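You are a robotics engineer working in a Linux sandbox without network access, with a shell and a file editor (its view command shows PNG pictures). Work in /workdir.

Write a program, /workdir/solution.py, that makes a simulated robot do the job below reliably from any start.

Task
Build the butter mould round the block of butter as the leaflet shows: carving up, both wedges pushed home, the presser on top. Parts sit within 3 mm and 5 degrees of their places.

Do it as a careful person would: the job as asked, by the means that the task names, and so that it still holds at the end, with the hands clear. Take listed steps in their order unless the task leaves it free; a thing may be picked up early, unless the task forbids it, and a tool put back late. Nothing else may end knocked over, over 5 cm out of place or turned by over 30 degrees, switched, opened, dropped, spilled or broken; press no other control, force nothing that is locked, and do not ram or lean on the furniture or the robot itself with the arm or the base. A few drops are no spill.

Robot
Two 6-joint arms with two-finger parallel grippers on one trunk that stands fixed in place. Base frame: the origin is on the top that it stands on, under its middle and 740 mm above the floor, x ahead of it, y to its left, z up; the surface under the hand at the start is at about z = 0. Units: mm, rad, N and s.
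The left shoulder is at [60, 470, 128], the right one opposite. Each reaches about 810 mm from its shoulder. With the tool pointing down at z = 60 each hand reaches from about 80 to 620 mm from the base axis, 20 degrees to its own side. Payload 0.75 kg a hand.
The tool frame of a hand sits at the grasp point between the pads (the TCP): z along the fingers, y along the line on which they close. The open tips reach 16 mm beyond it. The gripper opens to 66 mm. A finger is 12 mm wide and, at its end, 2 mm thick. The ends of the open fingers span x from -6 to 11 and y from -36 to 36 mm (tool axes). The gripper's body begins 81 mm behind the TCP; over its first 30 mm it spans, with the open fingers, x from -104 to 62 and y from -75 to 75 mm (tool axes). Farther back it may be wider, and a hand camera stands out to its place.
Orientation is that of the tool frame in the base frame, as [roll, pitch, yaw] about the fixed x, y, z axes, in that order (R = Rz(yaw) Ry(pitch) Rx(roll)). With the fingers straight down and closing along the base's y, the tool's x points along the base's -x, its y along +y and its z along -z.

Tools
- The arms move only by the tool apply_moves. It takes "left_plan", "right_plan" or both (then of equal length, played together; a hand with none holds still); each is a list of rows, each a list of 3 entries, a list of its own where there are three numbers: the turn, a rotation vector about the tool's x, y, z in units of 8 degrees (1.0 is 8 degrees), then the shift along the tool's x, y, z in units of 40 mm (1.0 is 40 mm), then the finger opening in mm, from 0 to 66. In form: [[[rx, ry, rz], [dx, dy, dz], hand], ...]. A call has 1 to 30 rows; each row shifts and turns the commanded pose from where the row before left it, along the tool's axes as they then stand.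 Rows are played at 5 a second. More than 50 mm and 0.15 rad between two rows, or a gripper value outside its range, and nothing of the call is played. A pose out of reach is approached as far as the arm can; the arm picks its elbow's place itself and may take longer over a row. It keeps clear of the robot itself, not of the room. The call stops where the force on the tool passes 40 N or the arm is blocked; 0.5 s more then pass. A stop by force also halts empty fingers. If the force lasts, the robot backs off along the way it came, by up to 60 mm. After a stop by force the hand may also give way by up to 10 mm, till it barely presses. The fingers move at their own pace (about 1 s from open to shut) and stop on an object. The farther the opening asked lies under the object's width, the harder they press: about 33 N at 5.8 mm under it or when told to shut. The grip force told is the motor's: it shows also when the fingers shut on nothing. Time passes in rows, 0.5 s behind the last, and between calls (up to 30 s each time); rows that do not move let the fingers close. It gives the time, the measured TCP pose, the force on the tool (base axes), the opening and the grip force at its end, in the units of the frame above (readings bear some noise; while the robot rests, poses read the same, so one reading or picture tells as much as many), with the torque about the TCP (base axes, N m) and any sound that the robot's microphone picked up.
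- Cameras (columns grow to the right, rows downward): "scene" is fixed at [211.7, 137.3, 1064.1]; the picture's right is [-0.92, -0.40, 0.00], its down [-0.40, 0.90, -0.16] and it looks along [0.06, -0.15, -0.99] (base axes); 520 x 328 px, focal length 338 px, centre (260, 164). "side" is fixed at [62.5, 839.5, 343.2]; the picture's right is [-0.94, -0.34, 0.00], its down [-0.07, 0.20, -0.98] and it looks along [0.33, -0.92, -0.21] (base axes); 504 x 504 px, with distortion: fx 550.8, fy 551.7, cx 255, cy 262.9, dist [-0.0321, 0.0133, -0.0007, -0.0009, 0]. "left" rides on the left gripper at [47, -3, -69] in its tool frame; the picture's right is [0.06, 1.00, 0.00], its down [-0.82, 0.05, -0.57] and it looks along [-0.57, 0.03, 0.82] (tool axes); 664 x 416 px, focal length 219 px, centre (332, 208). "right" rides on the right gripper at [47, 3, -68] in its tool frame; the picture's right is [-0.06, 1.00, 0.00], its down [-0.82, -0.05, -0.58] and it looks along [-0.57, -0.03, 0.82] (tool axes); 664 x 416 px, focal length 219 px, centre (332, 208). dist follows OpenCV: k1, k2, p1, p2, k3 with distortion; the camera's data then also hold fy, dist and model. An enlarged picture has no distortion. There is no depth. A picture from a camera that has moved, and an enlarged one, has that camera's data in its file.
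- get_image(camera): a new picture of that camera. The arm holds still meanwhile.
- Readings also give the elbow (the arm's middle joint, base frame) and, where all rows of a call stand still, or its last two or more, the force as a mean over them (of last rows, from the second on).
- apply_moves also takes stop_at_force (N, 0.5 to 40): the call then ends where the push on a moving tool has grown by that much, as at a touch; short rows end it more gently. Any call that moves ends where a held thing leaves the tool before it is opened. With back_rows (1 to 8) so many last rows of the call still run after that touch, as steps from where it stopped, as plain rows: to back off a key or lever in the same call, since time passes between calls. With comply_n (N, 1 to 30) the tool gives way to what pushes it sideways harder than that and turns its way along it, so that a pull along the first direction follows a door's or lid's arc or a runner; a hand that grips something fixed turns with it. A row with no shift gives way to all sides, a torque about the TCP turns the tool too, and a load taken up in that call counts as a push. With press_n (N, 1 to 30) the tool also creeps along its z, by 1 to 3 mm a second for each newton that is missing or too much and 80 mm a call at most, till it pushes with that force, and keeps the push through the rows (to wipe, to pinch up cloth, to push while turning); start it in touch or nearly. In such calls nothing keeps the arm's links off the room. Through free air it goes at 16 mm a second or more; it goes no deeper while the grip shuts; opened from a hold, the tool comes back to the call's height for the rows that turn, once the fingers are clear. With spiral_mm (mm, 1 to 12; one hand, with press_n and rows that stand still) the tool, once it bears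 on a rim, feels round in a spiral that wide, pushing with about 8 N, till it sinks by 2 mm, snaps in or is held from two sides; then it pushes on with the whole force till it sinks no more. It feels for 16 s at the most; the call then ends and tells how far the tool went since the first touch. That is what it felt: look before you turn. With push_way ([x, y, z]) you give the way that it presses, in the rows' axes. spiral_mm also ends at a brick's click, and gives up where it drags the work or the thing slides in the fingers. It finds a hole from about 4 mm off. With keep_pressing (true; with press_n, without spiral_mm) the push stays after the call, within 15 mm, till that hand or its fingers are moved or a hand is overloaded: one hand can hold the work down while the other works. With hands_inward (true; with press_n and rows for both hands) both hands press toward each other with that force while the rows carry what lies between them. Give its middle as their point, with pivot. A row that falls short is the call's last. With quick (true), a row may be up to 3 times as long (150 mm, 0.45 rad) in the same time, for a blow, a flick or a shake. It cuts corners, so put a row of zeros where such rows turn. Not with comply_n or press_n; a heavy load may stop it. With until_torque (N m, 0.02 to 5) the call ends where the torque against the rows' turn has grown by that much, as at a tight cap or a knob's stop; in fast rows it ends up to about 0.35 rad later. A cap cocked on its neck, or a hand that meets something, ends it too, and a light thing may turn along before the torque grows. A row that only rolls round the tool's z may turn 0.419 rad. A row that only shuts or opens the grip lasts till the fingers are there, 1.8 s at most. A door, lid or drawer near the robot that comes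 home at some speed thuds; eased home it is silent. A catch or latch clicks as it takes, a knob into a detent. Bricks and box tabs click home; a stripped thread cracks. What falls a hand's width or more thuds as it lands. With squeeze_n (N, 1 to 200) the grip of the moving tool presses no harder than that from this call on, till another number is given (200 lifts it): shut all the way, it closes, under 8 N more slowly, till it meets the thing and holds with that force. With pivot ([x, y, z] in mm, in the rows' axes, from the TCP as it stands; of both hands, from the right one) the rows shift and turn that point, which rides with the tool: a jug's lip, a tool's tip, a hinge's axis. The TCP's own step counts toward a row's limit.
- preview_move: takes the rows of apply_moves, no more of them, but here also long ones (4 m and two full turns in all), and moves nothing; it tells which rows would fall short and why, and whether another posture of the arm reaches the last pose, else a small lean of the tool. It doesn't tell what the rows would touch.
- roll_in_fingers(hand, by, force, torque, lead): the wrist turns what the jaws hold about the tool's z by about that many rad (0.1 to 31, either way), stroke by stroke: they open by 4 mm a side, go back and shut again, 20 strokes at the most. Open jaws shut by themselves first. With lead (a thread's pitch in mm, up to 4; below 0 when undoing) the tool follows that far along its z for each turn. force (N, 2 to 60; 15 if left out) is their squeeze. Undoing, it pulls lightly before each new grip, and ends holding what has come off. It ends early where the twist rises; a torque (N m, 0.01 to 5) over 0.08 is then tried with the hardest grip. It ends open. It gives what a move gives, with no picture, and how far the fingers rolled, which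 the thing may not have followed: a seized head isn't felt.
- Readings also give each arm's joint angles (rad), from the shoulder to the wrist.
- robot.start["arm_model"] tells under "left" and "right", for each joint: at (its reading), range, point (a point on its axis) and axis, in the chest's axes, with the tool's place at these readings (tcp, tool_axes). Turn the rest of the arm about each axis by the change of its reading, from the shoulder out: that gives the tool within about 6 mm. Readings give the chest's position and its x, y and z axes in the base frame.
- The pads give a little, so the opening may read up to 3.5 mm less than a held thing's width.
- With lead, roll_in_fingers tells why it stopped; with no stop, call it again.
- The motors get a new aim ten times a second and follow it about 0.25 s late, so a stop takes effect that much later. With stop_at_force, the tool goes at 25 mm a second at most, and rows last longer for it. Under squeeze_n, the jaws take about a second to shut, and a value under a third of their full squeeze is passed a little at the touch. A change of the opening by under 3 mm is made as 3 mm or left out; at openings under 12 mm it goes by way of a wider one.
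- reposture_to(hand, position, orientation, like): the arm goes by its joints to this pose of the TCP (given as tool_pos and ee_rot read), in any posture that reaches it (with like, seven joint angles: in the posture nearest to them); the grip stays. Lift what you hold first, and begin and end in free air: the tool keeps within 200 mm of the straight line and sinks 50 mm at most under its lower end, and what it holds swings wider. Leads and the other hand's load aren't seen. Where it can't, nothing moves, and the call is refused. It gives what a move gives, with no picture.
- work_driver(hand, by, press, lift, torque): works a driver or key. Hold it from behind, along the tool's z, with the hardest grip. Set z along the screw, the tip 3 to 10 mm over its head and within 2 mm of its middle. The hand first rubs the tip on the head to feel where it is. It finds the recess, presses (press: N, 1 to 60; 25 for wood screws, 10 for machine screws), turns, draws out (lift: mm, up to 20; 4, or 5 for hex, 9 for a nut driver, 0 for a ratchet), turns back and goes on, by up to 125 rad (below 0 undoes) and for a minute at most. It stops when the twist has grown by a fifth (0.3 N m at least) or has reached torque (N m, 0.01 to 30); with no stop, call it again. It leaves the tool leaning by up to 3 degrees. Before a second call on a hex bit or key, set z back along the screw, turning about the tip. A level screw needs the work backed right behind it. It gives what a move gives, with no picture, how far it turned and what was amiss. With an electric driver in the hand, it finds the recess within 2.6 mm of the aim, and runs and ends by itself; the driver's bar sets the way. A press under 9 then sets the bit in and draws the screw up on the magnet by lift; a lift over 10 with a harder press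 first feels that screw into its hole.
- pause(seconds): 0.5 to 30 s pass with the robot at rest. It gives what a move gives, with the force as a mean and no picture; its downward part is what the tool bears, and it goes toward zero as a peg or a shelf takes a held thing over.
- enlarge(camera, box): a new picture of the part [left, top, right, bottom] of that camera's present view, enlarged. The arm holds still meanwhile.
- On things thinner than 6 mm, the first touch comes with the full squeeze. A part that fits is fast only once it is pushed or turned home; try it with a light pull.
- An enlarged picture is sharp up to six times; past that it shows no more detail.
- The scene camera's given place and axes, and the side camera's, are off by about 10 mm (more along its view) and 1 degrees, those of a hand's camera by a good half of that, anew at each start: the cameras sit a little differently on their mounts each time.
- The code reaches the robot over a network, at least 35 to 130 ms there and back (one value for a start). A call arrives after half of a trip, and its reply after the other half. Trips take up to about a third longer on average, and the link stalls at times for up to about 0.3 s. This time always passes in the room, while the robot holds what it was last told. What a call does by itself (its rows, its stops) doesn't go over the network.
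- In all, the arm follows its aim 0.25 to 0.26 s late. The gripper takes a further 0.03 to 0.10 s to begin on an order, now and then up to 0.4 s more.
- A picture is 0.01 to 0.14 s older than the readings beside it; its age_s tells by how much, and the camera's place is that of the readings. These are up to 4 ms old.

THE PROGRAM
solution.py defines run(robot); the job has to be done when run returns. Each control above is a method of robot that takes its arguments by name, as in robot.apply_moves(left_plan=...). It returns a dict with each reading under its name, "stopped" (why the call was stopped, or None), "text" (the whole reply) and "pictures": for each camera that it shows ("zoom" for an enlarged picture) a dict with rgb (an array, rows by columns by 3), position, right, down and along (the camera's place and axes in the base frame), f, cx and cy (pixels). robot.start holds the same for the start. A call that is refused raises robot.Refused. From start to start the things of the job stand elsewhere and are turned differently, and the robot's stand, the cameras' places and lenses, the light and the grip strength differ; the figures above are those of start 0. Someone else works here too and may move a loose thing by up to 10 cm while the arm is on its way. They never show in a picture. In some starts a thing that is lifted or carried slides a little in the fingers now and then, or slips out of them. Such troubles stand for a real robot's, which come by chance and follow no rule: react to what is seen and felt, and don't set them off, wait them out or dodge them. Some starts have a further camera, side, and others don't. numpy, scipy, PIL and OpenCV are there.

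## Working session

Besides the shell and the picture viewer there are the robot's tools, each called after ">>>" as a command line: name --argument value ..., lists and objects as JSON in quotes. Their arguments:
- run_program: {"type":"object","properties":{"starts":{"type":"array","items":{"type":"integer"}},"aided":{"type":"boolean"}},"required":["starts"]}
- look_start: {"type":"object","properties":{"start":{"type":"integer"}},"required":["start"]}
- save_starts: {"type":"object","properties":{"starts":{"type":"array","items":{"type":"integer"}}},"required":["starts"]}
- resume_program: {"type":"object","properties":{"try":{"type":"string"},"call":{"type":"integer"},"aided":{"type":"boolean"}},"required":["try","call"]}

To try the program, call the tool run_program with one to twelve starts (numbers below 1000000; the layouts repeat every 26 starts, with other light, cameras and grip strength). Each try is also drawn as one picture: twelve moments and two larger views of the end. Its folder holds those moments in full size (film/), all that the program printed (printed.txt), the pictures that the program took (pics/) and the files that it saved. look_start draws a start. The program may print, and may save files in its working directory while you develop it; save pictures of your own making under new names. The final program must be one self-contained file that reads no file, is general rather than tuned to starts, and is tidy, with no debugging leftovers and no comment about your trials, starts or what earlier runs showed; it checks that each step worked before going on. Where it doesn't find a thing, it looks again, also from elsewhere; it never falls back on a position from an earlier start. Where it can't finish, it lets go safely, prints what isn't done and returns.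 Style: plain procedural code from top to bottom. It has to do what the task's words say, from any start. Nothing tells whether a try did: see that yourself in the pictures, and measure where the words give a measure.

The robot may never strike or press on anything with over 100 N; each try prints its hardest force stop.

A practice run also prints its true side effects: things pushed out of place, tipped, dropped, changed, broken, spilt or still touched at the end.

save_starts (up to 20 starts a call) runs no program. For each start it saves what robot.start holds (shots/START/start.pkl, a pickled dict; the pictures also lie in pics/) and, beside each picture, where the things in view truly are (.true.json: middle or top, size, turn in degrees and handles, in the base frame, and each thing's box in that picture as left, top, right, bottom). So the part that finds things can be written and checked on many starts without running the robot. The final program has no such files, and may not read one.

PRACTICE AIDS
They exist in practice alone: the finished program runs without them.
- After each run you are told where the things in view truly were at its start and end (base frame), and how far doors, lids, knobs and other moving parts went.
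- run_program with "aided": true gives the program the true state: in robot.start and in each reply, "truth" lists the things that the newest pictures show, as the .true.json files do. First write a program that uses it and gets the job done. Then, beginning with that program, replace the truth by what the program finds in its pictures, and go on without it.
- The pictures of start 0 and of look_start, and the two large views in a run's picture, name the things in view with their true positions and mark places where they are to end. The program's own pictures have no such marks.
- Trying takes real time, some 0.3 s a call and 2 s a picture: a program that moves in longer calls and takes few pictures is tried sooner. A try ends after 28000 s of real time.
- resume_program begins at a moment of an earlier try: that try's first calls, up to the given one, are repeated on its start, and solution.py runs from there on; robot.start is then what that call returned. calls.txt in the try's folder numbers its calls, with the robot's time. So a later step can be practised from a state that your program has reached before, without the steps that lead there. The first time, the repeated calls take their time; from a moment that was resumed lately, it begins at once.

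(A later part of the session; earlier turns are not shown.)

```bash
cd /workdir; cat src/50_look.py; cat src/10_base.py
```

```text
# ---------------------------------------------------------------- looking

# Leeways: the likely size of shifts along x, y, z and of turns about them.
GRIP_LEEWAY = (2, 0.5, 2, 0.025, 0.04, 0.015)
SWINGING = (2, 1, 2, 0.1, 0.1, 0.06)
LOOSE = (2, 2, 2, 0.03, 0.02, 0.03)
# The play of a part in its rack or in the mould.
PLAY = {
    'plate': (0.4, 0.4, 0.1, 0.002, 0.002, 0.008), 'butter': (2, 2, 1, 0.01, 0.01, 0.03),
    'side board': (0.3, 0.3, 0.1, 0.02, 0.001, 0.002), 'end board': (0.4, 0.4, 0.1, 0.01, 0.01, 0.01),
    'wedge': (0.7, 1.5, 1, 0.04, 0.02, 0.03), 'tie bar': (0.7, 0.7, 0.2, 0.01, 0.003, 0.01),
    'presser': (1, 1, 1, 0.01, 0.01, 0.01),
}
# The whole view of each hand's camera.
WHOLE = {}


def leeway(name, mm):
    """How far a thing on the table may be from where it is thought to be. The butter may rest on its slab's rim."""
    if name in FALLEN:
        return np.array([1, 1, 1, 0.015, 0.015, 0.015]) * max(mm, 2)
    return (mm, mm, 3, 0.07, 0.04, mm / 80) if name == 'butter' else (mm, mm, 0.05, 0.001, 0.001, mm / 80)


def camera_pose(picture):
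    u, _, v = np.linalg.svd(np.transpose([picture['right'], picture['down'], picture['along']]))
    return frame(u @ v, picture['position'])


def view_of(camera, picture):
    return dict(camera=camera + ' camera', rgb=np.asarray(picture['rgb'], np.float32), f=picture['f'],
                centre=np.array([picture['cx'], picture['cy']]))


def zoom_box(whole, points, margin):
    """The part of a camera's whole view that holds these points, with a margin in mm round them."""
    size = np.array(whole['rgb'].shape[1::-1])
    pixels, depth = project(whole, points)
    border = margin * whole['f'] / np.maximum(depth, 30)[:, None] + 3
    low, high = np.clip((pixels - border).min(0), 0, size), np.clip((pixels + border).max(0), 0, size)
    half = size * np.clip(max((high - low) / size), 1 / 6, 1) / 2
    middle = np.clip((low + high) / 2, half, size - half)
    return np.r_[middle - half, middle + half].round().astype(int).tolist()


def take(camera, points=None, margin=0):
    """A new picture, enlarged round the points if there are any."""
    robot = LINK['robot']
    if points is None:
        return view_of(camera, robot.get_image(camera=camera)['pictures'][camera])
    box = zoom_box(WHOLE[camera], points, margin)
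    return view_of(camera, robot.enlarge(camera=camera, box=box)['pictures']['zoom'])


def lookouts(hand, target, boxes):
    """Postures from which a hand's camera sees a point, at most two from each side."""
    for bearing in np.radians(range(0, 360, 20)):
        for rise in np.radians((30, 48)):
            for distance, lean in itertools.product((250, 310, 380), np.radians((20, 5, 40))):
                facing = shift(*target) @ rot_z(bearing)
                eye = carry(facing, distance * np.array([np.cos(rise), 0, np.sin(rise)]))
                tool = frame((facing @ rot_y(lean) @ rot_x(np.pi))[:3, :3], eye)
                q = reach(hand, tool @ shift(*-NODES[hand + ' camera']['pose'][:3, 3]))
                if q is not None and q[2] > 0.6 and clearance(hand, [q], hand_points(66), boxes)[0] > 35:
                    yield q
                    break


def wake(robot):
    """Read the start."""
    LINK['robot'] = robot
    note(robot.start)
    WHOLE.update({hand: view_of(hand, robot.start['pictures'][hand]) for hand in HANDS})
    put('scene camera', None, camera_pose(robot.start['pictures']['scene']))
    for hand in HANDS:
        ARM[hand]['aim'] = ARM[hand]['q']
        put(hand + ' camera', hand, inv(world(hand)) @ camera_pose(robot.start['pictures'][hand]))


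def fit_mount(hand, view):
    """Find out from the fingers in a picture how a hand's camera sits. Returns how well that fits, and the pose."""
    camera, sights = hand + ' camera', [(view, [hand + ' finger 1', hand + ' finger 2'])]
    node, steps = NODES[camera], steps_grid(x=(14, 1.4), y=(14, 1.4), z=(14, 2))
    best = (0, node['home'])
    for attempt in range(90):
        if attempt % 3:
            node['pose'] = shift(*RANDOM.normal(0, 2, 3)) @ best[1]
        else:
            node['pose'] = shift(*RANDOM.normal(0, min(attempt, 9), 3)) @ node['home']
            move_node(camera, inv(best_motion(sights, world(hand), steps, 1.1)) @ world(camera))
        share = fit(sights, {camera: (5, 5, 5, 0.006, 0.006, 0.006)}, (8, 5, 3, 2, 1.5, 1), {camera: node['home']})
        best = max(best, (share['all'], node['pose']), key=lambda pair: pair[0])
        if best[0] > 0.85 and attempt > 4:
            break
    return best


def find_mount(hand):
    """Find out how a hand's camera sits; where the fingers show badly, also against other backgrounds."""
    fits = []
    for posture in (PARKED, OVERVIEWS[0], None):
        tips = carry(world(hand), np.array([[0, y, z] for y in (-45, 45) for z in (16, -20)]))
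        fits.append(fit_mount(hand, take(hand, tips, 15)))
        share, NODES[hand + ' camera']['pose'] = max(fits, key=lambda pair: pair[0])
        if share > 0.8 or posture is None:
            return
        travel(hand, posture)


def lock_on(hand, view, names, doubt):
    """Shift the hand's supposed pose so that the things roughly match its picture. Returns by how much."""
    middle, eye = corners_of(names).mean(0), world(hand + ' camera')
    way = (middle - eye[:3, 3]) / norm(middle - eye[:3, 3])
    side = np.cross(eye[:3, 1], way)
    pivot = frame(np.c_[side / norm(side), np.cross(way, side) / norm(side), way], middle)
    for extent in (doubt, doubt / 4):
        turn = min(extent / 300, 0.1)
        steps = steps_grid(x=(extent, extent / 7), y=(extent, extent / 7), z=(extent / 2, extent / 2),
                           rz=(turn, turn / 3))
        move_node(hand, inv(best_motion([(view, names)], pivot, steps, extent / 10 + 0.3)) @ world(hand))
    return norm((carry(world(hand + ' camera') @ inv(eye), middle) - middle) @ pivot[:3, :2])


def find_slip(sights, hand, extents):
    """Shift the supposed place of a hand's load between its fingers so that it matches the pictures."""
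    grip, sights = hand + ' grip', [(view, [ARM[hand]['load']]) for view, _ in sights]
    for extent in extents:
        steps = steps_grid(x=(extent, extent / 7), z=(extent, extent / 7), ry=(extent / 45, extent / 450))
        move_node(grip, best_motion(sights, world(grip), steps, extent / 10) @ world(grip))
    steps = steps_grid(x=(2, 1), y=(2, 1), z=(2, 1), rx=(0.21, 0.03))
    move_node(grip, best_motion(sights, world(grip), steps, 0.6) @ world(grip))


def hold_at(hand, part, pose):
    put(hand + ' grip', hand, PAD)
    attach(part, hand + ' grip', pose)


def by_pin(hand):
    return ARM[hand]['load'] and ARM[hand]['grasp']['width'] < 8


def see_hang(hand):
    """Find out how far a hand's load has swung down between the jaws, or rolled round the pin that they hold."""
    part = ARM[hand]['load']
    sights, pad, start, height = [(take(hand), [part])], world(hand) @ PAD, world(part), middle_of(part)[2]
    pin, best = frame(start[:3, :3], pad[:3, 3]), (0.5, start)
    for swing, roll in itertools.product(range(-60, 61, 12), range(-100, 101, 20) if by_pin(hand) else [0]):
        rolled = pin @ rot_z(np.radians(roll)) @ inv(pin) @ start
        hold_at(hand, part, pad @ rot_y(np.radians(swing)) @ inv(pad) @ rolled)
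        if middle_of(part)[2] < height + 10:
            share = fit(sights, {hand + ' grip': SWINGING}, (12, 8, 4, 2, 1.5))[part] - abs(swing) / 1000
            best = max(best, (share, world(part)), key=lambda pair: pair[0])
    hold_at(hand, part, best[1])


def shake(sights, name, node, scatter):
    """Fit one thing again from several starting poses, in case it has settled on the wrong edges."""
    sights, start, fits = [(dict(view), [name]) for view, _ in sights], NODES[node]['pose'], []
    middle = shift(*carry(inv(world(node)), corners_of([name]).mean(0)))
    for size in (0, *[1] * 9):
        NODES[node]['pose'] = start @ middle @ from_steps(size * RANDOM.normal(0, scatter)) @ inv(middle)
        share = fit(sights, {node: scatter}, (4, 2.5, 1.5), {node: start})[name]
        fits.append((share - 0.03 * size, NODES[node]['pose']))
    NODES[node]['pose'] = max(fits, key=lambda pair: pair[0])[1]


def base_of(name):
    """The thing on the table, or the hand, that carries this one."""
    while NODES[name]['parent'] is not None:
        name = NODES[name]['parent']
    return name


def look(hands, name, doubt, also=None):
    """Fit the hands, a thing and what carries it to new pictures from these hands' cameras.

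    doubt is how far off, in mm, the hands may be; also names a further thing to fit.
    Returns whether the pictures show it all as expected.
    """
    base, holder = base_of(name), base_of('butter')
    NODES['butter']['solids'] = butter(ARM[holder]['gap'] if holder in HANDS else 53)
    names = list(dict.fromkeys(things(base) + (things(also) if also else [])))
    free, expected = {hand: hand_doubt(hand)[1] for hand in hands}, {}
    standing = [each for each in names if NODES[each]['parent'] is None]
    for each in names:
        if base_of(each) in HANDS:
            free[NODES[each]['parent']] = SWINGING if by_pin(base_of(each)) else GRIP_LEEWAY
        elif each == name and base == 'bed':
            free[each] = LOOSE
        elif each not in standing:
            free[each], expected[each] = PLAY[kind(each)], NODES[each]['home']
    points, landmarks = corners_of(names), things(also) if also and base in HANDS else list(names)
    if base in HANDS and base not in hands:
        names += [base + ' finger 1', base + ' finger 2']
    sights = [(take(hand, points, doubt + 8), names) for hand in hands]
    before = {node: NODES[node]['pose'] for node in [*free, *standing]}
    best = (0, before)
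    for attempt, extent in enumerate((12.5, 25, 40) if doubt > 5 else (5, 10, 16, 36)):
        set_poses(before)
        room = 1
        if attempt or doubt > 5:
            jumps = [lock_on(hand, view, landmarks, extent) for hand, (view, _) in zip(hands, sights)]
            room = max(3, min(jumps) - 4)
        if attempt and base in HANDS:
            find_slip(sights, base, (45, 12, 3) if attempt > 1 else (12, 3))
        if attempt % 2 and NODES[name]['parent'] == 'bed':
            NODES[name]['pose'] = NODES[name]['home']
        free |= {each: leeway(each, room) for each in standing}
        share = fit(sights, free, expected=before | expected)
        if (name in FALLEN or name not in standing) and share[name] < 0.72 and share['all'] > 0.7:
            node = name if name in free else NODES[name]['parent']
            shake(sights, name, node, free[node])
            share = fit(sights, free, (1.5, 1), before | expected)
        score = min(share[name] + 0.1, *[view['share'] for view, _ in sights])
        if score > best[0] + 0.07:
            best = (score, {node: NODES[node]['pose'] for node in before})
        if score > 0.75:
            break
    set_poses(best[1] if best[0] > 0.5 else before)
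    for hand in hands:
        learn(hand, standing and base not in FALLEN and doubt > 5 and best[0] > 0.75)
    return best[0] > 0.5
"""Build the butter mould round the block of butter, in the leaflet's order.

Every thing is a small solid model. The cameras fit these models to the edges in their
pictures, which tells where things lie and where the hands truly are. One hand carries
a part, the other one watches, and the last millimetres are found by touch.
Units are mm and rad; a pose is a 4 x 4 matrix.
"""
import itertools

import cv2
import numpy as np
from scipy.linalg import block_diag
from scipy.spatial.transform import Rotation

inv = np.linalg.inv
norm = np.linalg.norm
RANDOM = np.random.default_rng(0)


# ---------------------------------------------------------------- poses

def frame(axes, origin=(0, 0, 0)):
    pose = np.eye(4)
    pose[:3, :3] = axes
    pose[:3, 3] = origin
    return pose


def shift(x=0, y=0, z=0):
    return np.array([[1, 0, 0, x], [0, 1, 0, y], [0, 0, 1, z], [0, 0, 0, 1.0]])


def rot_x(angle):
    c, s = np.cos(angle), np.sin(angle)
    return np.array([[1, 0, 0, 0], [0, c, -s, 0], [0, s, c, 0], [0, 0, 0, 1]])


def rot_y(angle):
    c, s = np.cos(angle), np.sin(angle)
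    return np.array([[c, 0, s, 0], [0, 1, 0, 0], [-s, 0, c, 0], [0, 0, 0, 1]])


def rot_z(angle):
    c, s = np.cos(angle), np.sin(angle)
    return np.array([[c, -s, 0, 0], [s, c, 0, 0], [0, 0, 1, 0], [0, 0, 0, 1]])


HALF_TURN = rot_z(np.pi)


def from_steps(steps):
    """The pose that a shift and a rotation vector (six numbers) lead to."""
    return frame(Rotation.from_rotvec(steps[3:]).as_matrix(), steps[:3])


def to_steps(pose):
    return np.r_[pose[:3, 3], Rotation.from_matrix(pose[:3, :3]).as_rotvec()]


def carry(pose, points):
    return points @ pose[:3, :3].T + pose[:3, 3]


def apart(a, b):
    """Distance and angle between two poses."""
    steps = to_steps(inv(a) @ b)
    return norm(steps[:3]), norm(steps[3:])


def between(a, b, mm, rad):
    """Evenly spaced poses from a (left out) to b."""
    steps = to_steps(inv(a) @ b)
    count = int(max(norm(steps[:3]) / mm, norm(steps[3:]) / rad)) + 1
    return [a @ from_steps(steps * k / count) for k in range(1, count + 1)]


def heading(pose):
    return np.arctan2(pose[1, 0], pose[0, 0])


# ---------------------------------------------------------------- the arms' geometry

HANDS = ('left', 'right')
OTHER = {'left': 'right', 'right': 'left'}
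SENSE = {'left': -1, 'right': 1}
SHOULDER = {'left': np.array([60, 470, 128.0]), 'right': np.array([60, -470, 128.0])}
UPPER_ARM, FOREARM, WRIST_TO_TOOL = np.array([60, 0, 300.0]), 300, 200
JOINT_LOW = np.array([-1.9, -1.7, 0.3, -2.6, 0.3, -3.02])
JOINT_HIGH = np.array([1.9, 1.18, 2.9, 2.6, 2.15, 3.02])


def arm_links(hand, q):
    """Elbow, wrist and tool pose for the six joint angles q."""
    sense = SENSE[hand]
    upper = rot_z(sense * q[0]) @ rot_y(q[1])
    lower = upper @ rot_y(q[2])
    elbow = SHOULDER[hand] + upper[:3, :3] @ UPPER_ARM
    wrist = elbow + FOREARM * lower[:3, 2]
    tool = lower @ rot_z(sense * q[3]) @ rot_y(q[4]) @ rot_z(sense * q[5])
    tool[:3, 3] = wrist + WRIST_TO_TOOL * tool[:3, 2]
    return elbow, wrist, tool


def tool_at(hand, q):
    return arm_links(hand, q)[2]


def joints_for(hand, tool):
    """Joint angles for a tool pose, elbow up; None where it is out of reach."""
    sense, upper = SENSE[hand], norm(UPPER_ARM)
    x, y, z = tool[:3, 3] - WRIST_TO_TOOL * tool[:3, 2] - SHOULDER[hand]
    cos = (x * x + y * y + z * z - upper ** 2 - FOREARM ** 2) / (2 * upper * FOREARM)
    if abs(cos) > 1:
        return None
    bend, crook = np.arccos(cos), np.arctan2(UPPER_ARM[0], UPPER_ARM[2])
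    lean = np.arctan2(np.hypot(x, y), z) - np.arctan2(FOREARM * np.sin(bend), upper + FOREARM * cos)
    swing = np.arctan2(y, x)
    m = (rot_z(swing) @ rot_y(lean + bend)).T @ tool
    return np.array([sense * swing, lean - crook, bend + crook, sense * np.arctan2(m[1, 2], m[0, 2]),
                     np.arccos(np.clip(m[2, 2], -1, 1)), sense * np.arctan2(m[2, 1], -m[2, 0])])
```

```bash
cd /workdir; cat src/20_shapes.py; cat src/30_vision.py
```

```text
# ---------------------------------------------------------------- models of the things

COLOUR = {'table': (110, 128, 148), 'oak': (145, 112, 84), 'beech': (190, 164, 130), 'walnut': (88, 63, 52),
          'pin': (130, 100, 72), 'butter': (240, 223, 164), 'paper': (198, 184, 168), 'white': (214, 208, 203),
          'black': (45, 45, 45), 'hole': (33, 22, 18)}


def oblong(x0, x1, y0, y1, z):
    return np.array([[x0, y0, z], [x1, y0, z], [x1, y1, z], [x0, y1, z]], float)


def loft(low, high, stuff):
    """The convex solid between two outlines: its faces, edges and enclosing ball."""
    corners = np.r_[low, high]
    middle = corners.mean(0)
    low_next, high_next = np.roll(low, -1, 0), np.roll(high, -1, 0)
    lids = [np.cross(ring[1] - ring[0], ring[2] - ring[1]) for ring in (low, high)]
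    normals = np.r_[np.cross(high_next - low, high - low_next), lids]
    on_face = np.r_[low, low[:1], high[:1]]
    normals *= (np.sign(np.sum(normals * (on_face - middle), 1)) / norm(normals, axis=1))[:, None]
    edges = np.stack([np.r_[low, high, low], np.r_[low_next, high_next, high]], 1)
    return dict(normals=normals, offsets=np.sum(normals * on_face, 1), edges=edges, middle=middle,
                radius=norm(corners - middle, axis=1).max(), stuff=stuff)


def block(x0, x1, y0, y1, z0, z1, stuff):
    return loft(oblong(x0, x1, y0, y1, z0), oblong(x0, x1, y0, y1, z1), stuff)


def bevelled_foot(x, y):
    return loft(oblong(2.3 - x, x - 2.3, 2.3 - y, y - 2.3, 0), oblong(-x, x, -y, y, 4.5), 'beech')


def turned(x, outline, stuff, sides=12):
    """A round piece standing at x, from a list of (radius, height)."""
    angle = np.arange(sides) * 2 * np.pi / sides
    rings = [np.c_[x + r * np.cos(angle), r * np.sin(angle), np.full(sides, z)] for r, z in outline]
    return [loft(low, high, stuff) for low, high in zip(rings, rings[1:])]


def rounded(x, y, height, radius, stuff):
    """A block with all its edges rounded off."""
    arc = np.radians([15, 45, 75])
    out, up = np.array([np.cos(arc), np.sin(arc)]) / np.cos(arc[0])
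    rings = []
    for wide, z in zip(np.r_[out[::-1], out], np.r_[radius * (1 - up[::-1]), height - radius * (1 - up)]):
        ring = np.c_[x + radius * (wide * out - 1), y + radius * (wide * up - 1), np.full(3, z)]
        ring = np.r_[ring, ring[::-1] * (-1, 1, 1)]
        rings.append(np.r_[ring, ring * (-1, -1, 1)])
    return [loft(low, high, stuff) for low, high in zip(rings, rings[1:])]


def butter(width):
    """The butter, which is narrower while it is gripped."""
    return rounded(56, width / 2, 44, 4.2, 'butter')


def rack(x, y, height, slot):
    """A block with two dark slots in its top."""
    return [block(-x, x, -y, y, 0, height, 'walnut')] + mirrored([block(*slot, 8, height + 0.02, 'hole')], -1, -1)


def mirrored(solids, x, y):
    """The solids together with their image under x -> x * sign, y -> y * sign."""
    signs = np.array([x, y, 1.0])
    return solids + [dict(solid, **{key: solid[key] * signs for key in ('normals', 'edges', 'middle')})
                     for solid in solids]


BED_QUARTER = [block(90.35, 105, 29.7, 42.3, 0, 18, 'oak'), block(13, 20, 44, 66, 18, 60, 'oak'),
               loft(oblong(13, 20, 44, 66, 60), oblong(15, 20, 44, 66, 64), 'oak')]
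BED_HALF = mirrored(BED_QUARTER, -1, 1) + turned(35, [(4, 18), (4, 24), (2.75, 26)], 'beech') + [
    block(-105, 105, 42.3, 66, 0, 18, 'oak'), block(-90.35, 90.35, 29.7, 42.3, 0, 12, 'oak'),
    loft(oblong(-13, 13, 48, 66, 18), oblong(-13, 13, 53, 66, 60), 'oak'),
    loft(oblong(-13, 13, 53, 66, 60), oblong(-13, 13, 56, 66, 64), 'oak')]
SIDE_END = [block(70.4, 90, -6, 6, 4.5, 85, 'beech'), block(59.6, 70.4, -1, 6, 4.5, 85, 'beech')] + turned(
    80.3, [(3.5, 85), (3.5, 103), (2.25, 105)], 'pin')
WEDGE_OUTLINES = [oblong(-x, x, -y, y, z)
                  for x, y, z in ((10, 3, 0), (12, 3.23, 4), (12, 6.5, 60), (12, 6.5, 95), (10, 4.5, 97))]

# Each model has its origin in the middle of its foot, x along its length and z up.
SOLIDS = {
    'bed': [block(-105, 105, -29.7, 29.7, 0, 18, 'oak')] + mirrored(BED_HALF, -1, -1),
    'plate': [block(-59, 59, -29, 29, 0, 15, 'beech')],
    'butter': butter(53),
    'side board': [block(-59.6, 59.6, -6, 6, 4.5, 85, 'beech'), bevelled_foot(90, 6)] + mirrored(SIDE_END, -1, 1),
    'end board': [block(-34.5, 34.5, -5, 5, 4.5, 79, 'beech'), bevelled_foot(34.5, 5)],
    'wedge': [loft(low, high, 'walnut') for low, high in zip(WEDGE_OUTLINES, WEDGE_OUTLINES[1:])],
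    'tie bar': [block(-50, 50, -8, 8, 0, 15, 'walnut')]
    + mirrored(turned(36, [(4.3, 14), (4.3, 15.02)], 'hole'), -1, 1),
    'presser': [block(-58.5, 58.5, -29, 29, 0, 12, 'beech')]
    + turned(0, [(11, 12), (11, 38), (16.2, 41), (16.2, 55), (11.2, 60)], 'beech', 16),
    'leaflet': [loft(oblong(-210, 210, -96.7, -96.6, 5.5), oblong(-210, 210, 56, 56.1, 264), 'paper')],
    'slab': [block(-75, 75, -42, 42, 0, 6, 'white')],
    'long rack': rack(103.5, 45, 24, (-90.8, 90.8, 19.3, 32.7)),
    'short rack': rack(47.5, 44, 24, (-35.3, 35.3, 20.3, 31.7)),
    'wedge rack': rack(62, 23, 36, (18.2, 43.8, -5.2, 5.2)),
}

# Plain boxes round each thing, to keep clear of.
BOXES = {
    'bed': [(-105, 105, -66, 66, 0, 18), (-20, 20, 44, 66, 0, 64), (-20, 20, -66, -44, 0, 64),
            (-39, 39, -4, 4, 0, 26)],
    'side board': [(-90, 90, -6, 6, 0, 85), (76.8, 83.8, -3.5, 3.5, 85, 105), (-83.8, -76.8, -3.5, 3.5, 85, 105)],
    'presser': [(-58.5, 58.5, -29, 29, 0, 12), (-11, 11, -11, 11, 12, 38), (-16, 16, -16, 16, 38, 60)],
    'leaflet': [(-210, 210, 21 * step - 96, 96, 0, 38 * step + 38) for step in range(7)],
}
for key, solids in SOLIDS.items():
    corners = np.concatenate([solid['edges'][:, 0] for solid in solids])
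    BOXES.setdefault(key, [tuple(np.c_[corners.min(0), corners.max(0)].ravel())])

# A hand, in the tool's axes. A finger is a row of outlines, measured from its own jaw.
PAD = shift(3.5, 0, 13)
FINGER_OUTLINES = [oblong(-1.5, 8.4, -0.15, 1.45, 16), oblong(-16.55, 16.55, 4.06, 19.6, -25),
                   oblong(-27, 27, 7, 30, -58), oblong(-22, 22, 7, 30, -81)]
FINGER = [loft(FINGER_OUTLINES[1], FINGER_OUTLINES[0], 'black'),
          dict(loft(FINGER_OUTLINES[2], FINGER_OUTLINES[1], 'black'), edges=np.zeros((0, 2, 3)))]
GRIPPER_BOXES = [(-30, 25, -75, 75, -112, -81), (38, 64, -14, 14, -108, -76), (-45, 30, -32, 32, -230, -112),
                 (-108, -45, -26, 26, -162, -105)]
GRIPPER = [block(*box, 'black') for box in GRIPPER_BOXES]


# ---------------------------------------------------------------- the picture of the world

# Each node is a thing, a hand or a camera, with its pose in its parent (None: the robot's base).
NODES = {}
NOWHERE = shift(z=-2000) @ rot_z(-np.pi / 2)


def kind(name):
    return name.rstrip(' 12')


def put(name, parent, pose, solids=None):
    if solids is None:
        solids = SOLIDS.get(kind(name), ())
    NODES[name] = dict(parent=parent, pose=pose, home=pose, origin=NOWHERE, solids=solids)


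def world(name):
    if name is None:
        return np.eye(4)
    return world(NODES[name]['parent']) @ NODES[name]['pose']


def attach(name, parent, pose=None):
    """Let a node ride with another one, from where it is or from the given place in the world."""
    NODES[name].update(pose=inv(world(parent)) @ (world(name) if pose is None else pose), parent=parent)


def move_node(name, pose):
    attach(name, NODES[name]['parent'], pose)


def set_poses(poses):
    for name, pose in poses.items():
        NODES[name]['pose'] = pose


def rides_on(name, carrier):
    while name is not None and name != carrier:
        name = NODES[name]['parent']
    return name is not None


def things(carrier=None):
    """The things on the table, or a carrier with the things that ride on it."""
    if carrier is not None:
        return [name for name in NODES if kind(name) in BOXES and rides_on(name, carrier)]
    return [name for name in NODES if kind(name) in BOXES and not any(rides_on(name, hand) for hand in HANDS)]


def corners_of(names):
    return np.concatenate([carry(world(name), np.array(list(itertools.product(box[:2], box[2:4], box[4:]))))
                           for name in names for box in BOXES[kind(name)]])


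def own_middle(name):
    return np.reshape(BOXES[kind(name)][0], (3, 2)).mean(1)


def middle_of(name):
    return carry(world(name), own_middle(name))


def foot_of(name):
    return oblong(*BOXES[kind(name)][0][:4], 0)


# ---------------------------------------------------------------- fitting the models to pictures

TABLE_TOP = 1.0
# Brightness and two colour differences, from the logarithms of red, green and blue.
TINTS = np.array([[1 / 3, 1 / 3, 1 / 3], [0.9, 0, -0.9], [-0.6, 1.2, -0.6]])
STUFFS = list(COLOUR)
LOG_COLOUR = np.log([COLOUR[stuff] for stuff in STUFFS])


def project(view, points):
    """Pixels and depths of points of the world."""
    local = carry(inv(world(view['camera'])), points)
    return view['f'] * local[..., :2] / np.maximum(local[..., 2:], 1) + view['centre'], local[..., 2]


def rays(view, pixels):
    local = np.c_[(pixels - view['centre']) / view['f'], np.ones(len(pixels))]
    return local @ world(view['camera'])[:3, :3].T


def inside(view, pixels, border=0):
    size = np.array(view['rgb'].shape[1::-1])
    return np.all((pixels > border) & (pixels < size - border), -1)


def cast(view, pixels, names=NODES):
    """Depth, surface normal and stuff that the models show at these pixels."""
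    eye, way = world(view['camera'])[:3, 3], rays(view, pixels)
    depth = (TABLE_TOP - eye[2]) / np.minimum(way[:, 2], -1e-3)
    normal = np.tile([0, 0, 1.0], (len(way), 1))
    stuff = np.full(len(way), STUFFS.index('table'))
    length = norm(way, axis=1)
    for name in names:
        pose = world(name)
        start, local = carry(inv(pose), eye), way @ pose[:3, :3]
        for solid in NODES[name]['solids']:
            to_middle = solid['middle'] - start
            near = np.flatnonzero((local @ to_middle / length) ** 2 > to_middle @ to_middle - solid['radius'] ** 2)
            if not len(near):
                continue
            slope = local[near] @ solid['normals'].T + 1e-12
            reach = (solid['offsets'] - solid['normals'] @ start) / slope
            entries = np.where(slope < 0, reach, -1e9)
            entry = entries.max(1)
            hit = (entry < np.where(slope < 0, 1e9, reach).min(1)) & (entry > 0) & (entry < depth[near])
            depth[near[hit]] = entry[hit]
            normal[near[hit]] = solid['normals'][entries[hit].argmax(1)] @ pose[:3, :3].T
            stuff[near[hit]] = STUFFS.index(solid['stuff'])
    return depth, normal, stuff


def edge_marks(view, names, spacing=7):
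    """Points on the edges of these nodes that should show, with the change of colour across them."""
    rows = []
    for number, name in enumerate(names):
        edges, pose = np.concatenate([solid['edges'] for solid in NODES[name]['solids']]), world(name)
        ends, depth = project(view, carry(pose, edges))
        length = norm(ends[:, 1] - ends[:, 0], axis=1)
        count = (np.clip(np.round(length / spacing), length > 2.5, 150) * (depth.max(1) > 15)).astype(int)
        edge = np.repeat(np.arange(len(edges)), count)
        share = (np.arange(len(edge)) - (np.cumsum(count) - count)[edge] + 0.5) / count[edge]
        run = edges[edge, 1] - edges[edge, 0]
        point = edges[edge, 0] + run * share[:, None]
        pixel, depth = project(view, carry(pose, point))
        along = project(view, carry(pose, point + 1e-4 * run))[0] - pixel
        along /= norm(along, axis=1, keepdims=True) + 1e-12
        row = np.c_[point, pixel, -along[:, 1], along[:, 0], depth, np.full(len(edge), number)]
        rows.append(row[(depth > 15) & inside(view, pixel, 6)])
    rows = np.concatenate(rows)
    pixel, across, depth = rows[:, 3:5], rows[:, 5:7], rows[:, 7]
    probes = [pixel + step * across for step in (-0.25, 0.25, -2.5, 2.5)]
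    reach, normal, stuff = [a.reshape(4, len(rows), *a.shape[1:]) for a in cast(view, np.concatenate(probes))]
    spot = rays(view, pixel) * depth[:, None]
    touches = np.array([abs(np.sum(normal[k] * (rays(view, probes[k]) * reach[k][:, None] - spot), 1)) < 0.05
                        for k in (0, 1)])
    in_sight = touches.any(0) & (touches | (reach[:2] > depth)).all(0)
    in_sight &= reach[:2].max(0) > depth * (1 - 2 / view['f']) - 0.4
    shows = (np.sum(normal[0] * normal[1], 1) < 0.8) | (stuff[0] != stuff[1])
    shows |= ~touches.all(0) & (abs(reach[0] - reach[1]) > 2)
    shade = LOG_COLOUR[stuff] + 0.45 * np.clip(normal[..., 2:], 0, 1)
    alone = (abs(shade[2:] - shade[:2]).max(2) < np.maximum(0.6 * abs(shade[1] - shade[0]).max(1), 0.15)).all(0)
    black = stuff[:2] == STUFFS.index('black')
    change = (shade[1] - shade[0]) @ TINTS.T
    change[black.any(0), 1:] = 0
    keep = in_sight & shows & alone & ~black.all(0)
    return dict(names=names, point=rows[keep, :3], across=across[keep], node=rows[keep, 8].astype(int),
                change=change[keep], plain=(stuff[0] != stuff[1])[keep])


def marks_in_world(marks):
    poses = np.array([world(name) for name in marks['names']])[marks['node']]
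    return np.einsum('nij,nj->ni', poses[:, :3, :3], marks['point']) + poses[:, :3, 3]


def edge_strength(slope, change):
    """How well a slope of the tints agrees with the expected change of colour."""
    size = norm(change, axis=-1)
    agreeing = np.sum(slope * change, -1) / (size + 1e-9)
    return np.where(size > 0.2, np.maximum(agreeing, -0.25 * agreeing), 0.7 * abs(slope[..., 0]))


def find_edges(view, marks, spread):
    """For each mark the nearest good edge of the picture, and how far it can be trusted."""
    pixel, across = project(view, marks_in_world(marks))[0], marks['across']
    if not len(pixel):
        return pixel, np.zeros(0)
    offsets = np.arange(-int(2.5 * spread) - 4, int(2.5 * spread) + 5)
    profile = 0
    for step in range(-2, 3):
        start = pixel + step * across[:, ::-1] * (1, -1) - 0.5
        grid = (start[:, None] + offsets[:, None] * across[:, None]).astype(np.float32)
        profile += cv2.remap(view['rgb'], grid, None, cv2.INTER_LINEAR, borderMode=cv2.BORDER_REPLICATE) / 5
    level = cv2.blur(profile, (9, 1)) + 12
    slope = cv2.filter2D(profile, -1, np.array([[-0.25, -0.5, 0, 0.5, 0.25]]))
    strength = edge_strength((slope / level) @ TINTS.T, marks['change'][:, None])
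    peak = np.zeros(strength.shape, bool)
    peak[:, 2:-2] = (strength[:, 2:-2] > strength[:, 1:-3]) & (strength[:, 2:-2] >= strength[:, 3:-1])
    merit = peak * strength ** 2 / (strength ** 2 + 0.07 ** 2) * np.exp(-0.5 * (offsets / (spread + 0.7)) ** 2)
    each, best = np.arange(len(pixel)), np.clip(merit.argmax(1), 2, len(offsets) - 3)
    strength = edge_strength((slope / level[each, best][:, None]) @ TINTS.T, marks['change'][:, None])
    before, top, after = (strength[each, best + k] for k in (-1, 0, 1))
    offset = offsets[best] + np.clip(0.5 * (before - after) / np.minimum(before - 2 * top + after, -1e-6), -1, 1)
    return pixel + offset[:, None] * across, (merit.max(1) > 0) * top ** 2 / (top ** 2 + 0.07 ** 2)


def sensitivity(view, marks, free):
    """By how many pixels each mark moves across its edge as each free node shifts and turns."""
    camera, points = world(view['camera']), marks_in_world(marks)
    local = carry(inv(camera), points)
    pull = np.c_[marks['across'], -np.sum(marks['across'] * local[:, :2], 1) / local[:, 2]]
    pull = pull * view['f'] / local[:, 2:] @ camera[:3, :3].T
    columns = []
    for name in free:
        sign = np.array([rides_on(seen, name) for seen in marks['names']], float) - rides_on(view['camera'], name)
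        pose = world(name)
        own = pull @ pose[:3, :3]
        columns.append(sign[marks['node'], None] * np.c_[own, np.cross(carry(inv(pose), points), own)])
    return np.hstack(columns)


def fit(sights, free, spreads=(6, 4, 2.5, 1.5, 1), expected=None):
    """Move the free nodes till the models lie on the pictures' edges.

    sights lists (view, names of the nodes to fit in it); free gives each node's leeway round its
    expected pose, as six standard deviations or as a covariance. Returns, for each name, the share of its
    edges found; a missing edge counts less where it has the same stuff on both sides.
    """
    expected = {name: NODES[name]['pose'] for name in free} | (expected or {})
    stiffness = inv(block_diag(*[each if np.ndim(each) == 2 else np.diag(each) ** 2 for each in free.values()]))
    for spread in spreads:
        found = []
        for view, names in sights:
            marks = view['marks'] = edge_marks(view, names)
            found.append((view, marks) + find_edges(view, marks, spread))
        for narrowing in (0.8, 0.55, 0.35):
            strain = np.concatenate([to_steps(inv(expected[name]) @ NODES[name]['pose']) for name in free])
            matrix, drive = stiffness.copy(), -stiffness @ strain
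            for view, marks, edge, trust in found:
                miss = np.sum((edge - project(view, marks_in_world(marks))[0]) * marks['across'], 1)
                weight = trust / (1 + (miss / max(0.7, spread * narrowing)) ** 2) ** 2 / (1 + 0.3 * spread) ** 2
                slopes = sensitivity(view, marks, free)
                matrix += slopes.T * weight @ slopes
                drive += slopes.T * weight @ miss
                marks['good'] = (abs(miss) < 1.2) & (trust > 0.25)
            for name, steps in zip(free, np.linalg.solve(matrix, drive).reshape(-1, 6)):
                NODES[name]['pose'] = NODES[name]['pose'] @ from_steps(steps)
    tally = {}
    for view, marks, _, _ in found:
        counts = np.c_[marks['good'], np.where(marks['good'] | marks['plain'], 1, 0.4)]
        view['share'] = counts[:, 0].sum() / (counts[:, 1].sum() + 5)
        for number, name in enumerate(marks['names']):
            for key in (name, 'all'):
                tally[key] = tally.get(key, (0, 5)) + counts[marks['node'] == number].sum(0)
    return {name: good / count for name, (good, count) in tally.items()}


def steps_grid(**ranges):
    """All combinations of small motions; each axis is given as (extent, spacing)."""
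    axes = []
    for axis in ('x', 'y', 'z', 'rx', 'ry', 'rz'):
        extent, spacing = ranges.get(axis, (0, 1))
        axes.append(np.arange(-round(extent / spacing), round(extent / spacing) + 1) * spacing)
    return np.stack(np.meshgrid(*axes), -1).reshape(-1, 6).astype(float)


def best_motion(sights, pivot, steps, blur_mm):
    """Of the given motions about the pivot, the one that best lays the models on the edges."""
    score, turns = np.zeros(len(steps)), Rotation.from_rotvec(steps[:, 3:]).as_matrix()
    for view, names in sights:
        marks = edge_marks(view, names, 10)
        if not len(marks['node']):
            continue
        some = RANDOM.permutation(len(marks['node']))[:200]
        points, across = marks_in_world(marks)[some], marks['across'][some].astype(np.float32)
        blur = np.clip(blur_mm * view['f'] / np.median(project(view, points)[1]), 1, 12)
        tints = (np.log(cv2.GaussianBlur(view['rgb'], (0, 0), blur) + 12) @ TINTS.T).astype(np.float32)
        slopes = [cv2.Sobel(tints, -1, dx, 1 - dx, scale=0.3 * blur) for dx in (1, 0)]
        local = carry(inv(pivot), points)
        for some_steps in np.array_split(np.arange(len(steps)), len(steps) // 2000 + 1):
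            tried = local @ turns[some_steps].transpose(0, 2, 1) + steps[some_steps, None, :3]
            pixel = (project(view, carry(pivot, tried))[0] - 0.5).astype(np.float32)
            right, down = (cv2.remap(slope, pixel, None, cv2.INTER_NEAREST) for slope in slopes)
            strength = edge_strength(right * across[:, :1] + down * across[:, 1:], marks['change'][some])
            strength = np.maximum(strength - norm(right * across[:, 1:] - down * across[:, :1], axis=-1), 0)
            score[some_steps] += np.sum(strength / (strength + 0.25), 1)
    return pivot @ from_steps(steps[np.argmax(score - 1e-6 * norm(steps, axis=1))]) @ inv(pivot)
```

```bash
cd /workdir; cat src/70_plan.py
```

```text
# ---------------------------------------------------------------- how the parts go together

# For each kind of part, in the leaflet's order:
#   seats    its places on the bed
#   hover    the height over the seat at which it is clear of the whole mould
#   entry    heights over the seat at which it is lined up on its way down
#   slack    how well it has to be lined up
#   press    how far below its seat the hand aims
#   grips    (places along it, heights, turns of the jaws, width between them)
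#   squeeze  the grip force
PARTS = {
    'plate': dict(seats=[shift(z=18)], hover=58, entry=(11,), slack=1.2, press=3, squeeze=200,
                  grips=[((0, 15, 30, 42), (8,), (0,), 58)]),
    'butter': dict(seats=[shift(z=33)], hover=45, entry=(5,), slack=1.4, press=0.5, squeeze=5.5,
                   grips=[((0, 6, 12), (33, 24), (0,), 53)]),
    'side board': dict(seats=[turn @ shift(y=36, z=12) for turn in (np.eye(4), HALF_TURN)], hover=105, entry=(70, 10),
                       slack=1.6, press=3, squeeze=200, grips=[((0, 22, 44), (72, 76), (0,), 12)]),
    'end board': dict(seats=[shift(x=x, z=18) @ rot_z(np.pi / 2) for x in (-65, 65)], hover=110, entry=(83,),
                      slack=1.5, press=3, squeeze=200, grips=[((0, 11, 22), (68, 72), (0,), 10)]),
    'wedge': dict(seats=[turn @ shift(y=45, z=18.3) @ rot_x(-0.058) for turn in (np.eye(4), HALF_TURN)], hover=100,
                  entry=(83, 49), slack=1.8, press=3, squeeze=200,
                  grips=[((0,), (87, 58), (0,), 13), ((0,), (87, 50), (90,), 24)]),
    'tie bar': dict(seats=[shift(x=x, z=97) @ rot_z(np.pi / 2) for x in (-80.3, 80.3)], hover=42, entry=(23,),
                    slack=1.2, press=3, squeeze=200, grips=[((0, 12, 24, 38), (8,), (0,), 16)]),
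    'presser': dict(seats=[shift(z=77)], hover=55, entry=(23,), slack=0.8, press=0, squeeze=200,
                    grips=[((0,), (47,), (0, 45, 90, 135), 32)]),
}
# The parts that are known to sit right, each with its seat.
SEATED = {}
# The grasps that have been tried: (hand, part, the tool's pose in the part's axes).
TRIED = []


def free_seats(sort):
    return [seat for seat in PARTS[sort]['seats'] if all(apart(seat, taken)[0] > 1 for taken in SEATED.values())]


def ways_round(part, seat):
    """A side board has its grooves inward; every other part fits both ways round."""
    return [seat] if kind(part) == 'side board' else [seat, seat @ HALF_TURN]


def staleness(hand, part, pose):
    """A cost for being like a grasp that has led to nothing before."""
    return sum(1.5 * np.exp(-(apart(tried, pose)[1] / 0.3) ** 2) for *who, tried in TRIED if who == [hand, part])


def grasps(hand, part):
    """The ways to hold a part, with the tool's pose in the part's axes, the most natural first."""
    found, soft = [], part == 'butter'
    for places, heights, turns, width in PARTS[kind(part)]['grips']:
        places = sorted({sign * place for place in places for sign in (-1, 1)})
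        for place, height, turn, flip, lean, cant in itertools.product(
                places, heights, turns, (0, 180), range(-50, 51, 10), range(-12, 13, 6) if soft else [0]):
            pose = shift(x=place, z=height) @ rot_z(np.radians(turn + flip)) @ rot_y(np.radians(lean))
            pose = pose @ rot_x(np.pi + np.radians(cant)) @ inv(PAD)
            cost = (lean / 35) ** 2 + (place / (7 if soft else 45)) ** 2
            cost += abs(heights[0] - height) / 20 + abs(cant) / 8
            found.append(dict(pose=pose, width=width, cost=cost + staleness(hand, part, pose), rough=False))
    return sorted(found, key=lambda grasp: grasp['cost'])


def rough_grasps(hand, part):
    """Ways to take a fallen part by whatever of it can be reached, to hand it over or to set it down anew."""
    pose, middle, found = world(part), middle_of(part), []
    for box, axis, flip in itertools.product(BOXES[kind(part)], range(3), (1, -1)):
        low, size = np.array(box[::2]), np.ptp(np.reshape(box, (3, 2)), axis=1)
        closing = flip * pose[:3, axis]
        if size[axis] > 58 or abs(closing[2]) > 0.95:
            continue
        level = np.cross((0, 0, 1), closing) / norm(closing[:2])
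        down = frame(np.c_[level, closing, np.cross(level, closing)])
        places = [[extent / 2] if k == axis or extent < 26 else np.linspace(10, extent - 10, int(extent / 55) * 2 + 3)
                  for k, extent in enumerate(size)]
        for spot, lean in itertools.product(carry(pose, low + list(itertools.product(*places))), range(-75, 76, 15)):
            tool = inv(pose) @ shift(*spot) @ down @ rot_y(np.radians(lean)) @ inv(PAD)
            lever = norm((spot - middle)[:2]) / (10 if part == 'butter' else 60)
            cost = 1 + (lean / 35) ** 2 + (closing[2] / 0.6) ** 2 + lever ** 2
            found.append(dict(pose=tool, width=size[axis], cost=cost + staleness(hand, part, tool), rough=True))
    return found


def cheapest(plans):
    return min(filter(None, plans), key=lambda plan: plan['cost'], default=None)


def opening_for(grasp, room):
    return min(66, grasp['width'] + 2 * room)


def strain(hand, tools, opening, boxes):
    """How awkward these tool poses are for the arm: near its limits or near things. Infinite if impossible."""
    path = [reach(hand, tool) for tool in tools]
    if any(q is None for q in path) or np.ptp(path, axis=0).max() > 1.2:
        return np.inf
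    stretch = min(q[2] for q in path)
    limit = min(np.minimum(JOINT_HIGH - q, q - JOINT_LOW).min() for q in path)
    if stretch < 0.5 or limit < 0.07:
        return np.inf
    room = min(clearance(hand, path, jaw_points(opening), boxes, False).min() + 2,
               clearance(hand, path, BODY_POINTS, boxes).min() - 8)
    if room < 2:
        return np.inf
    shortfalls = np.array([(12 - room) / 8, (4 - room) / 0.7, (0.95 - stretch) / 0.28, (0.2 - limit) / 0.15])
    return np.sum(np.maximum(shortfalls, 0) ** 2)


def backed(tool, distance):
    return tool @ shift(z=-distance)


def in_hand(hand):
    return inv(world(hand)) @ world(ARM[hand]['load'])


def lift_for(part):
    """How far a part has to go straight up to be clear of the things round it."""
    heights = np.arange(25, 150, 5)
    lifted = thing_points(part, world(part)) + np.outer(heights, (0, 0, 1))[:, None]
    room = distance_to(thing_boxes(name for name in things() if name != part), lifted)
    return heights[np.argmax(room > min(17, room.max() - 1))]


def takings(hand, part):
    """The grasps with which this hand can take a part, or the one with which it has it, the cheapest first.

    room is how far each jaw stays from the part on the way in. A roughly held part is lifted till it can swing down.
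    """
    if base_of(part) in HANDS:
        return [dict(ARM[hand]['grasp'], pose=inv(in_hand(hand)), cost=0)] if base_of(part) == hand else []
    boxes, clear, found = surroundings(hand, (), False), lift_for(part), []
    for grasp in grasps(hand, part) + (rough_grasps(hand, part) if part in FALLEN else []):
        for room, share, extra in ((11, 1, 0), (5, 1, 2), (5, 0.5, 5))[:2 + grasp['rough']]:
            tool, opening, lift = world(part) @ grasp['pose'], opening_for(grasp, room), clear
            if grasp['rough']:
                lift = max(lift, share * norm(corners_of([part]) - tool[:3, 3], axis=1).max() + 30)
            sunk = max(1.5 - carry(tool, jaw_points(opening))[:, 2].min(), 0)
            tool = shift(z=sunk) @ tool
            tools = [tool, backed(tool, 25), backed(tool, 55), shift(z=lift) @ tool]
            cost = strain(hand, tools, opening, boxes) if sunk < 3 else np.inf
            if cost < np.inf:
                cost += grasp['cost'] + extra
                found.append(dict(grasp, pose=inv(world(part)) @ tool, cost=cost, room=room, lift=lift))
                break
    return sorted(found, key=lambda grasp: grasp['cost'])


def seatings(hand, part, seat, choices, limit):
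    """The ways for this hand to bring a part to a seat, as plans, the cheapest first."""
    boxes, found = surroundings(hand, [part], False), []
    hover = PARTS[kind(part)]['hover']
    for grasp in (grasp for grasp in choices if not grasp['rough']):
        if len(found) >= limit and grasp['cost'] > found[limit - 1]['cost']:
            break
        for way in ways_round(part, seat):
            tool = world('bed') @ way @ grasp['pose']
            tools = [tool, backed(tool, 30), shift(z=hover / 2) @ tool, shift(z=hover) @ tool]
            cost = grasp['cost'] + strain(hand, tools, opening_for(grasp, 4), boxes)
            if cost < np.inf:
                found.append(dict(cost=cost, part=part, hand=hand, grasp=grasp, seat=way))
        found.sort(key=lambda plan: plan['cost'])
    return found[:limit]


def hands_apart(giving, taking):
    """The room between two hands that hold the same part."""
    boxes = hand_boxes(giving['pose'], giving['width'])
    tools = [backed(taking['pose'], distance) for distance in (0, 20, 45)]
    jaws = distance_to(boxes, np.array([carry(tool, jaw_points(taking['width'])) for tool in tools]))
    bodies = distance_to(boxes, np.array([carry(tool, BODY_POINTS) for tool in tools]))
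    return min(jaws.min(), bodies.min() - 15)


def underside(giver, giving, taking):
    """The direction in a part that points down while it changes hands. On its pin it can tilt only a little."""
    if not giving['rough']:
        return np.array([0, 0, -1.0])
    down = giving['pose'][:3, 2] + taking['pose'][:3, 2] + 1e-6
    down /= norm(down)
    if by_pin(giver):
        now = -world(ARM[giver]['load'])[2, :3]
        down = now + (down - now) * min(1, 0.35 / norm(down - now))
    return down / norm(down)


def plan_meeting(giver, part, giving, taking):
    """The best pose in the air for a part to change hands, or None."""
    taker, best = OTHER[giver], (2, None)
    tilt = Rotation.align_vectors([(0, 0, -1)], [underside(giver, giving, taking)])[0].as_matrix()
    boxes = surroundings(giver, [part], False)
    for x, y, z, turn in itertools.product((200, 300), (0, -90, 90), (110, 170, 230), np.radians(range(0, 360, 30))):
        pose = shift(x, y, z) @ rot_z(turn) @ frame(tilt)
        tool = pose @ giving['pose']
        cost = z / 400 + strain(giver, [tool, backed(tool, 45)], 40, boxes)
        if cost < best[0] and distance_to(boxes, thing_points(part, pose)[None])[0] > 40:
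            others = boxes + arm_boxes(giver, reach(giver, tool))
            cost += strain(taker, [pose @ backed(taking['pose'], distance) for distance in (0, 55)], 66, others)
            if cost < best[0]:
                best = (cost, pose)
    return best[1]


def handover_cost(giver, giving, ending):
    """The cost of both grasps, and more where a hand would have to lie nearly level."""
    down = underside(giver, giving, ending['grasp'])
    steepness = min(grasp['pose'][:3, 2] @ down for grasp in (giving, ending['grasp']))
    return 2 + giving['cost'] + ending['cost'] + (max(0.64 - steepness, 0) / 0.15) ** 2


def plan_handover(giver, part, choices, endings):
    """The best way for one hand to take a part and for the other one to get one of these holds of it, or None."""
    choices = [grasp for grasp in choices if part != 'butter' or not grasp['rough']]
    pairs = sorted(itertools.product(choices[:300], endings[:300]), key=lambda pair: handover_cost(giver, *pair))
    roomy = (pair for pair in pairs[:15000] if hands_apart(pair[0], pair[1]['grasp']) > 5)
    for giving, ending in itertools.islice(roomy, 30):
        meeting = plan_meeting(giver, part, giving, ending['grasp'])
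        if meeting is not None:
            return dict(ending, cost=handover_cost(giver, giving, ending), giving=giving, meeting=meeting)
    return None


def plan_regrasp(giver, part, seats, choices):
    """A handover that ends at no seat yet: if it can be, with a hold that lets the giver take the part back for one."""
    taker = OTHER[giver]
    holds = [dict(cost=grasp['cost'], part=part, hand=taker, grasp=grasp, seat=None) for grasp in grasps(taker, part)]
    finals = [plan['grasp'] for seat in seats for plan in seatings(giver, part, seat, grasps(giver, part), 20)]
    useful = [hold for hold in holds if any(hands_apart(hold['grasp'], final) > 10 for final in finals)]
    return plan_handover(giver, part, choices, useful) or plan_handover(giver, part, choices, holds)


def plan_carry(parts, seats):
    """The best way to bring one of these parts to the hardest of these seats, with one hand or with both."""
    choices = [(hand, part, takings(hand, part)) for hand in HANDS for part in parts]
    choices, best = [choice for choice in choices if choice[2]], []
    for seat in seats:
        plans = [plan for hand, part, found in choices for plan in seatings(hand, part, seat, found, 1)]
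        if not plans or min(plan['cost'] for plan in plans) > 3.5:
            for hand, part, found in choices:
                endings = seatings(OTHER[hand], part, seat, grasps(OTHER[hand], part), 160)
                plans.append(plan_handover(hand, part, found, endings))
        best.append(cheapest(plans))
    if any(best):
        return max(filter(None, best), key=lambda plan: plan['cost'])
    return cheapest(plan_regrasp(hand, part, seats, found) for hand, part, found in choices)


def blind_view(hand, points):
    """What an enlarged picture of these points would be like, without taking it."""
    view = WHOLE[hand]
    box = zoom_box(view, points, 8)
    scale = view['rgb'].shape[1] / (box[2] - box[0])
    return dict(view, f=view['f'] * scale, centre=(view['centre'] - box[:2]) * scale)


def plan_lookout(hand, part, seat, in_hand):
    """The posture from which the other hand best sees the part go into its seat, or None."""
    helper, entry = OTHER[hand], PARTS[kind(part)]['entry']
    kept = {name: dict(node) for name, node in NODES.items()}
    boxes = surroundings(helper, [part], False)
    for height in (PARTS[kind(part)]['hover'] + 10, 0, entry[-1]):
        tool = shift(z=height) @ world('bed') @ seat @ inv(in_hand)
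        boxes += hand_boxes(tool, 40) + [(tool @ in_hand, BOXES[kind(part)][0])]
        if reach(hand, tool) is not None:
            boxes += arm_boxes(hand, reach(hand, tool))
    move_node(hand, tool)
    attach(part, None, tool @ in_hand)
    names = [name for name in things('bed') if name != part] + [part]
    points = corners_of(names)

    def knowledge(each):
        view = blind_view(each, points)
        marks = edge_marks(view, names, 12)
        slopes = sensitivity(view, marks, [part, hand, helper])
        return slopes.T * np.where(norm(marks['change'], axis=1) > 0.2, 1, 0.2) @ slopes

    known = knowledge(hand) + np.diag(np.tile((2 * HAND_LEEWAY) ** -2, 3))
    best = (np.inf, None)
    for q in lookouts(helper, (tool @ in_hand)[:3, 3] * (0.5, 0.5, 1) + world('bed')[:3, 3] / 2, boxes):
        move_node(helper, true_pose(helper, q))
        doubt = np.diag(inv(known + knowledge(helper)))[:6] @ np.array([1, 1, 1, 50, 50, 50]) ** 2
        if doubt < best[0]:
            best = (doubt, q)
    NODES.update(kept)
    return best[1]
```

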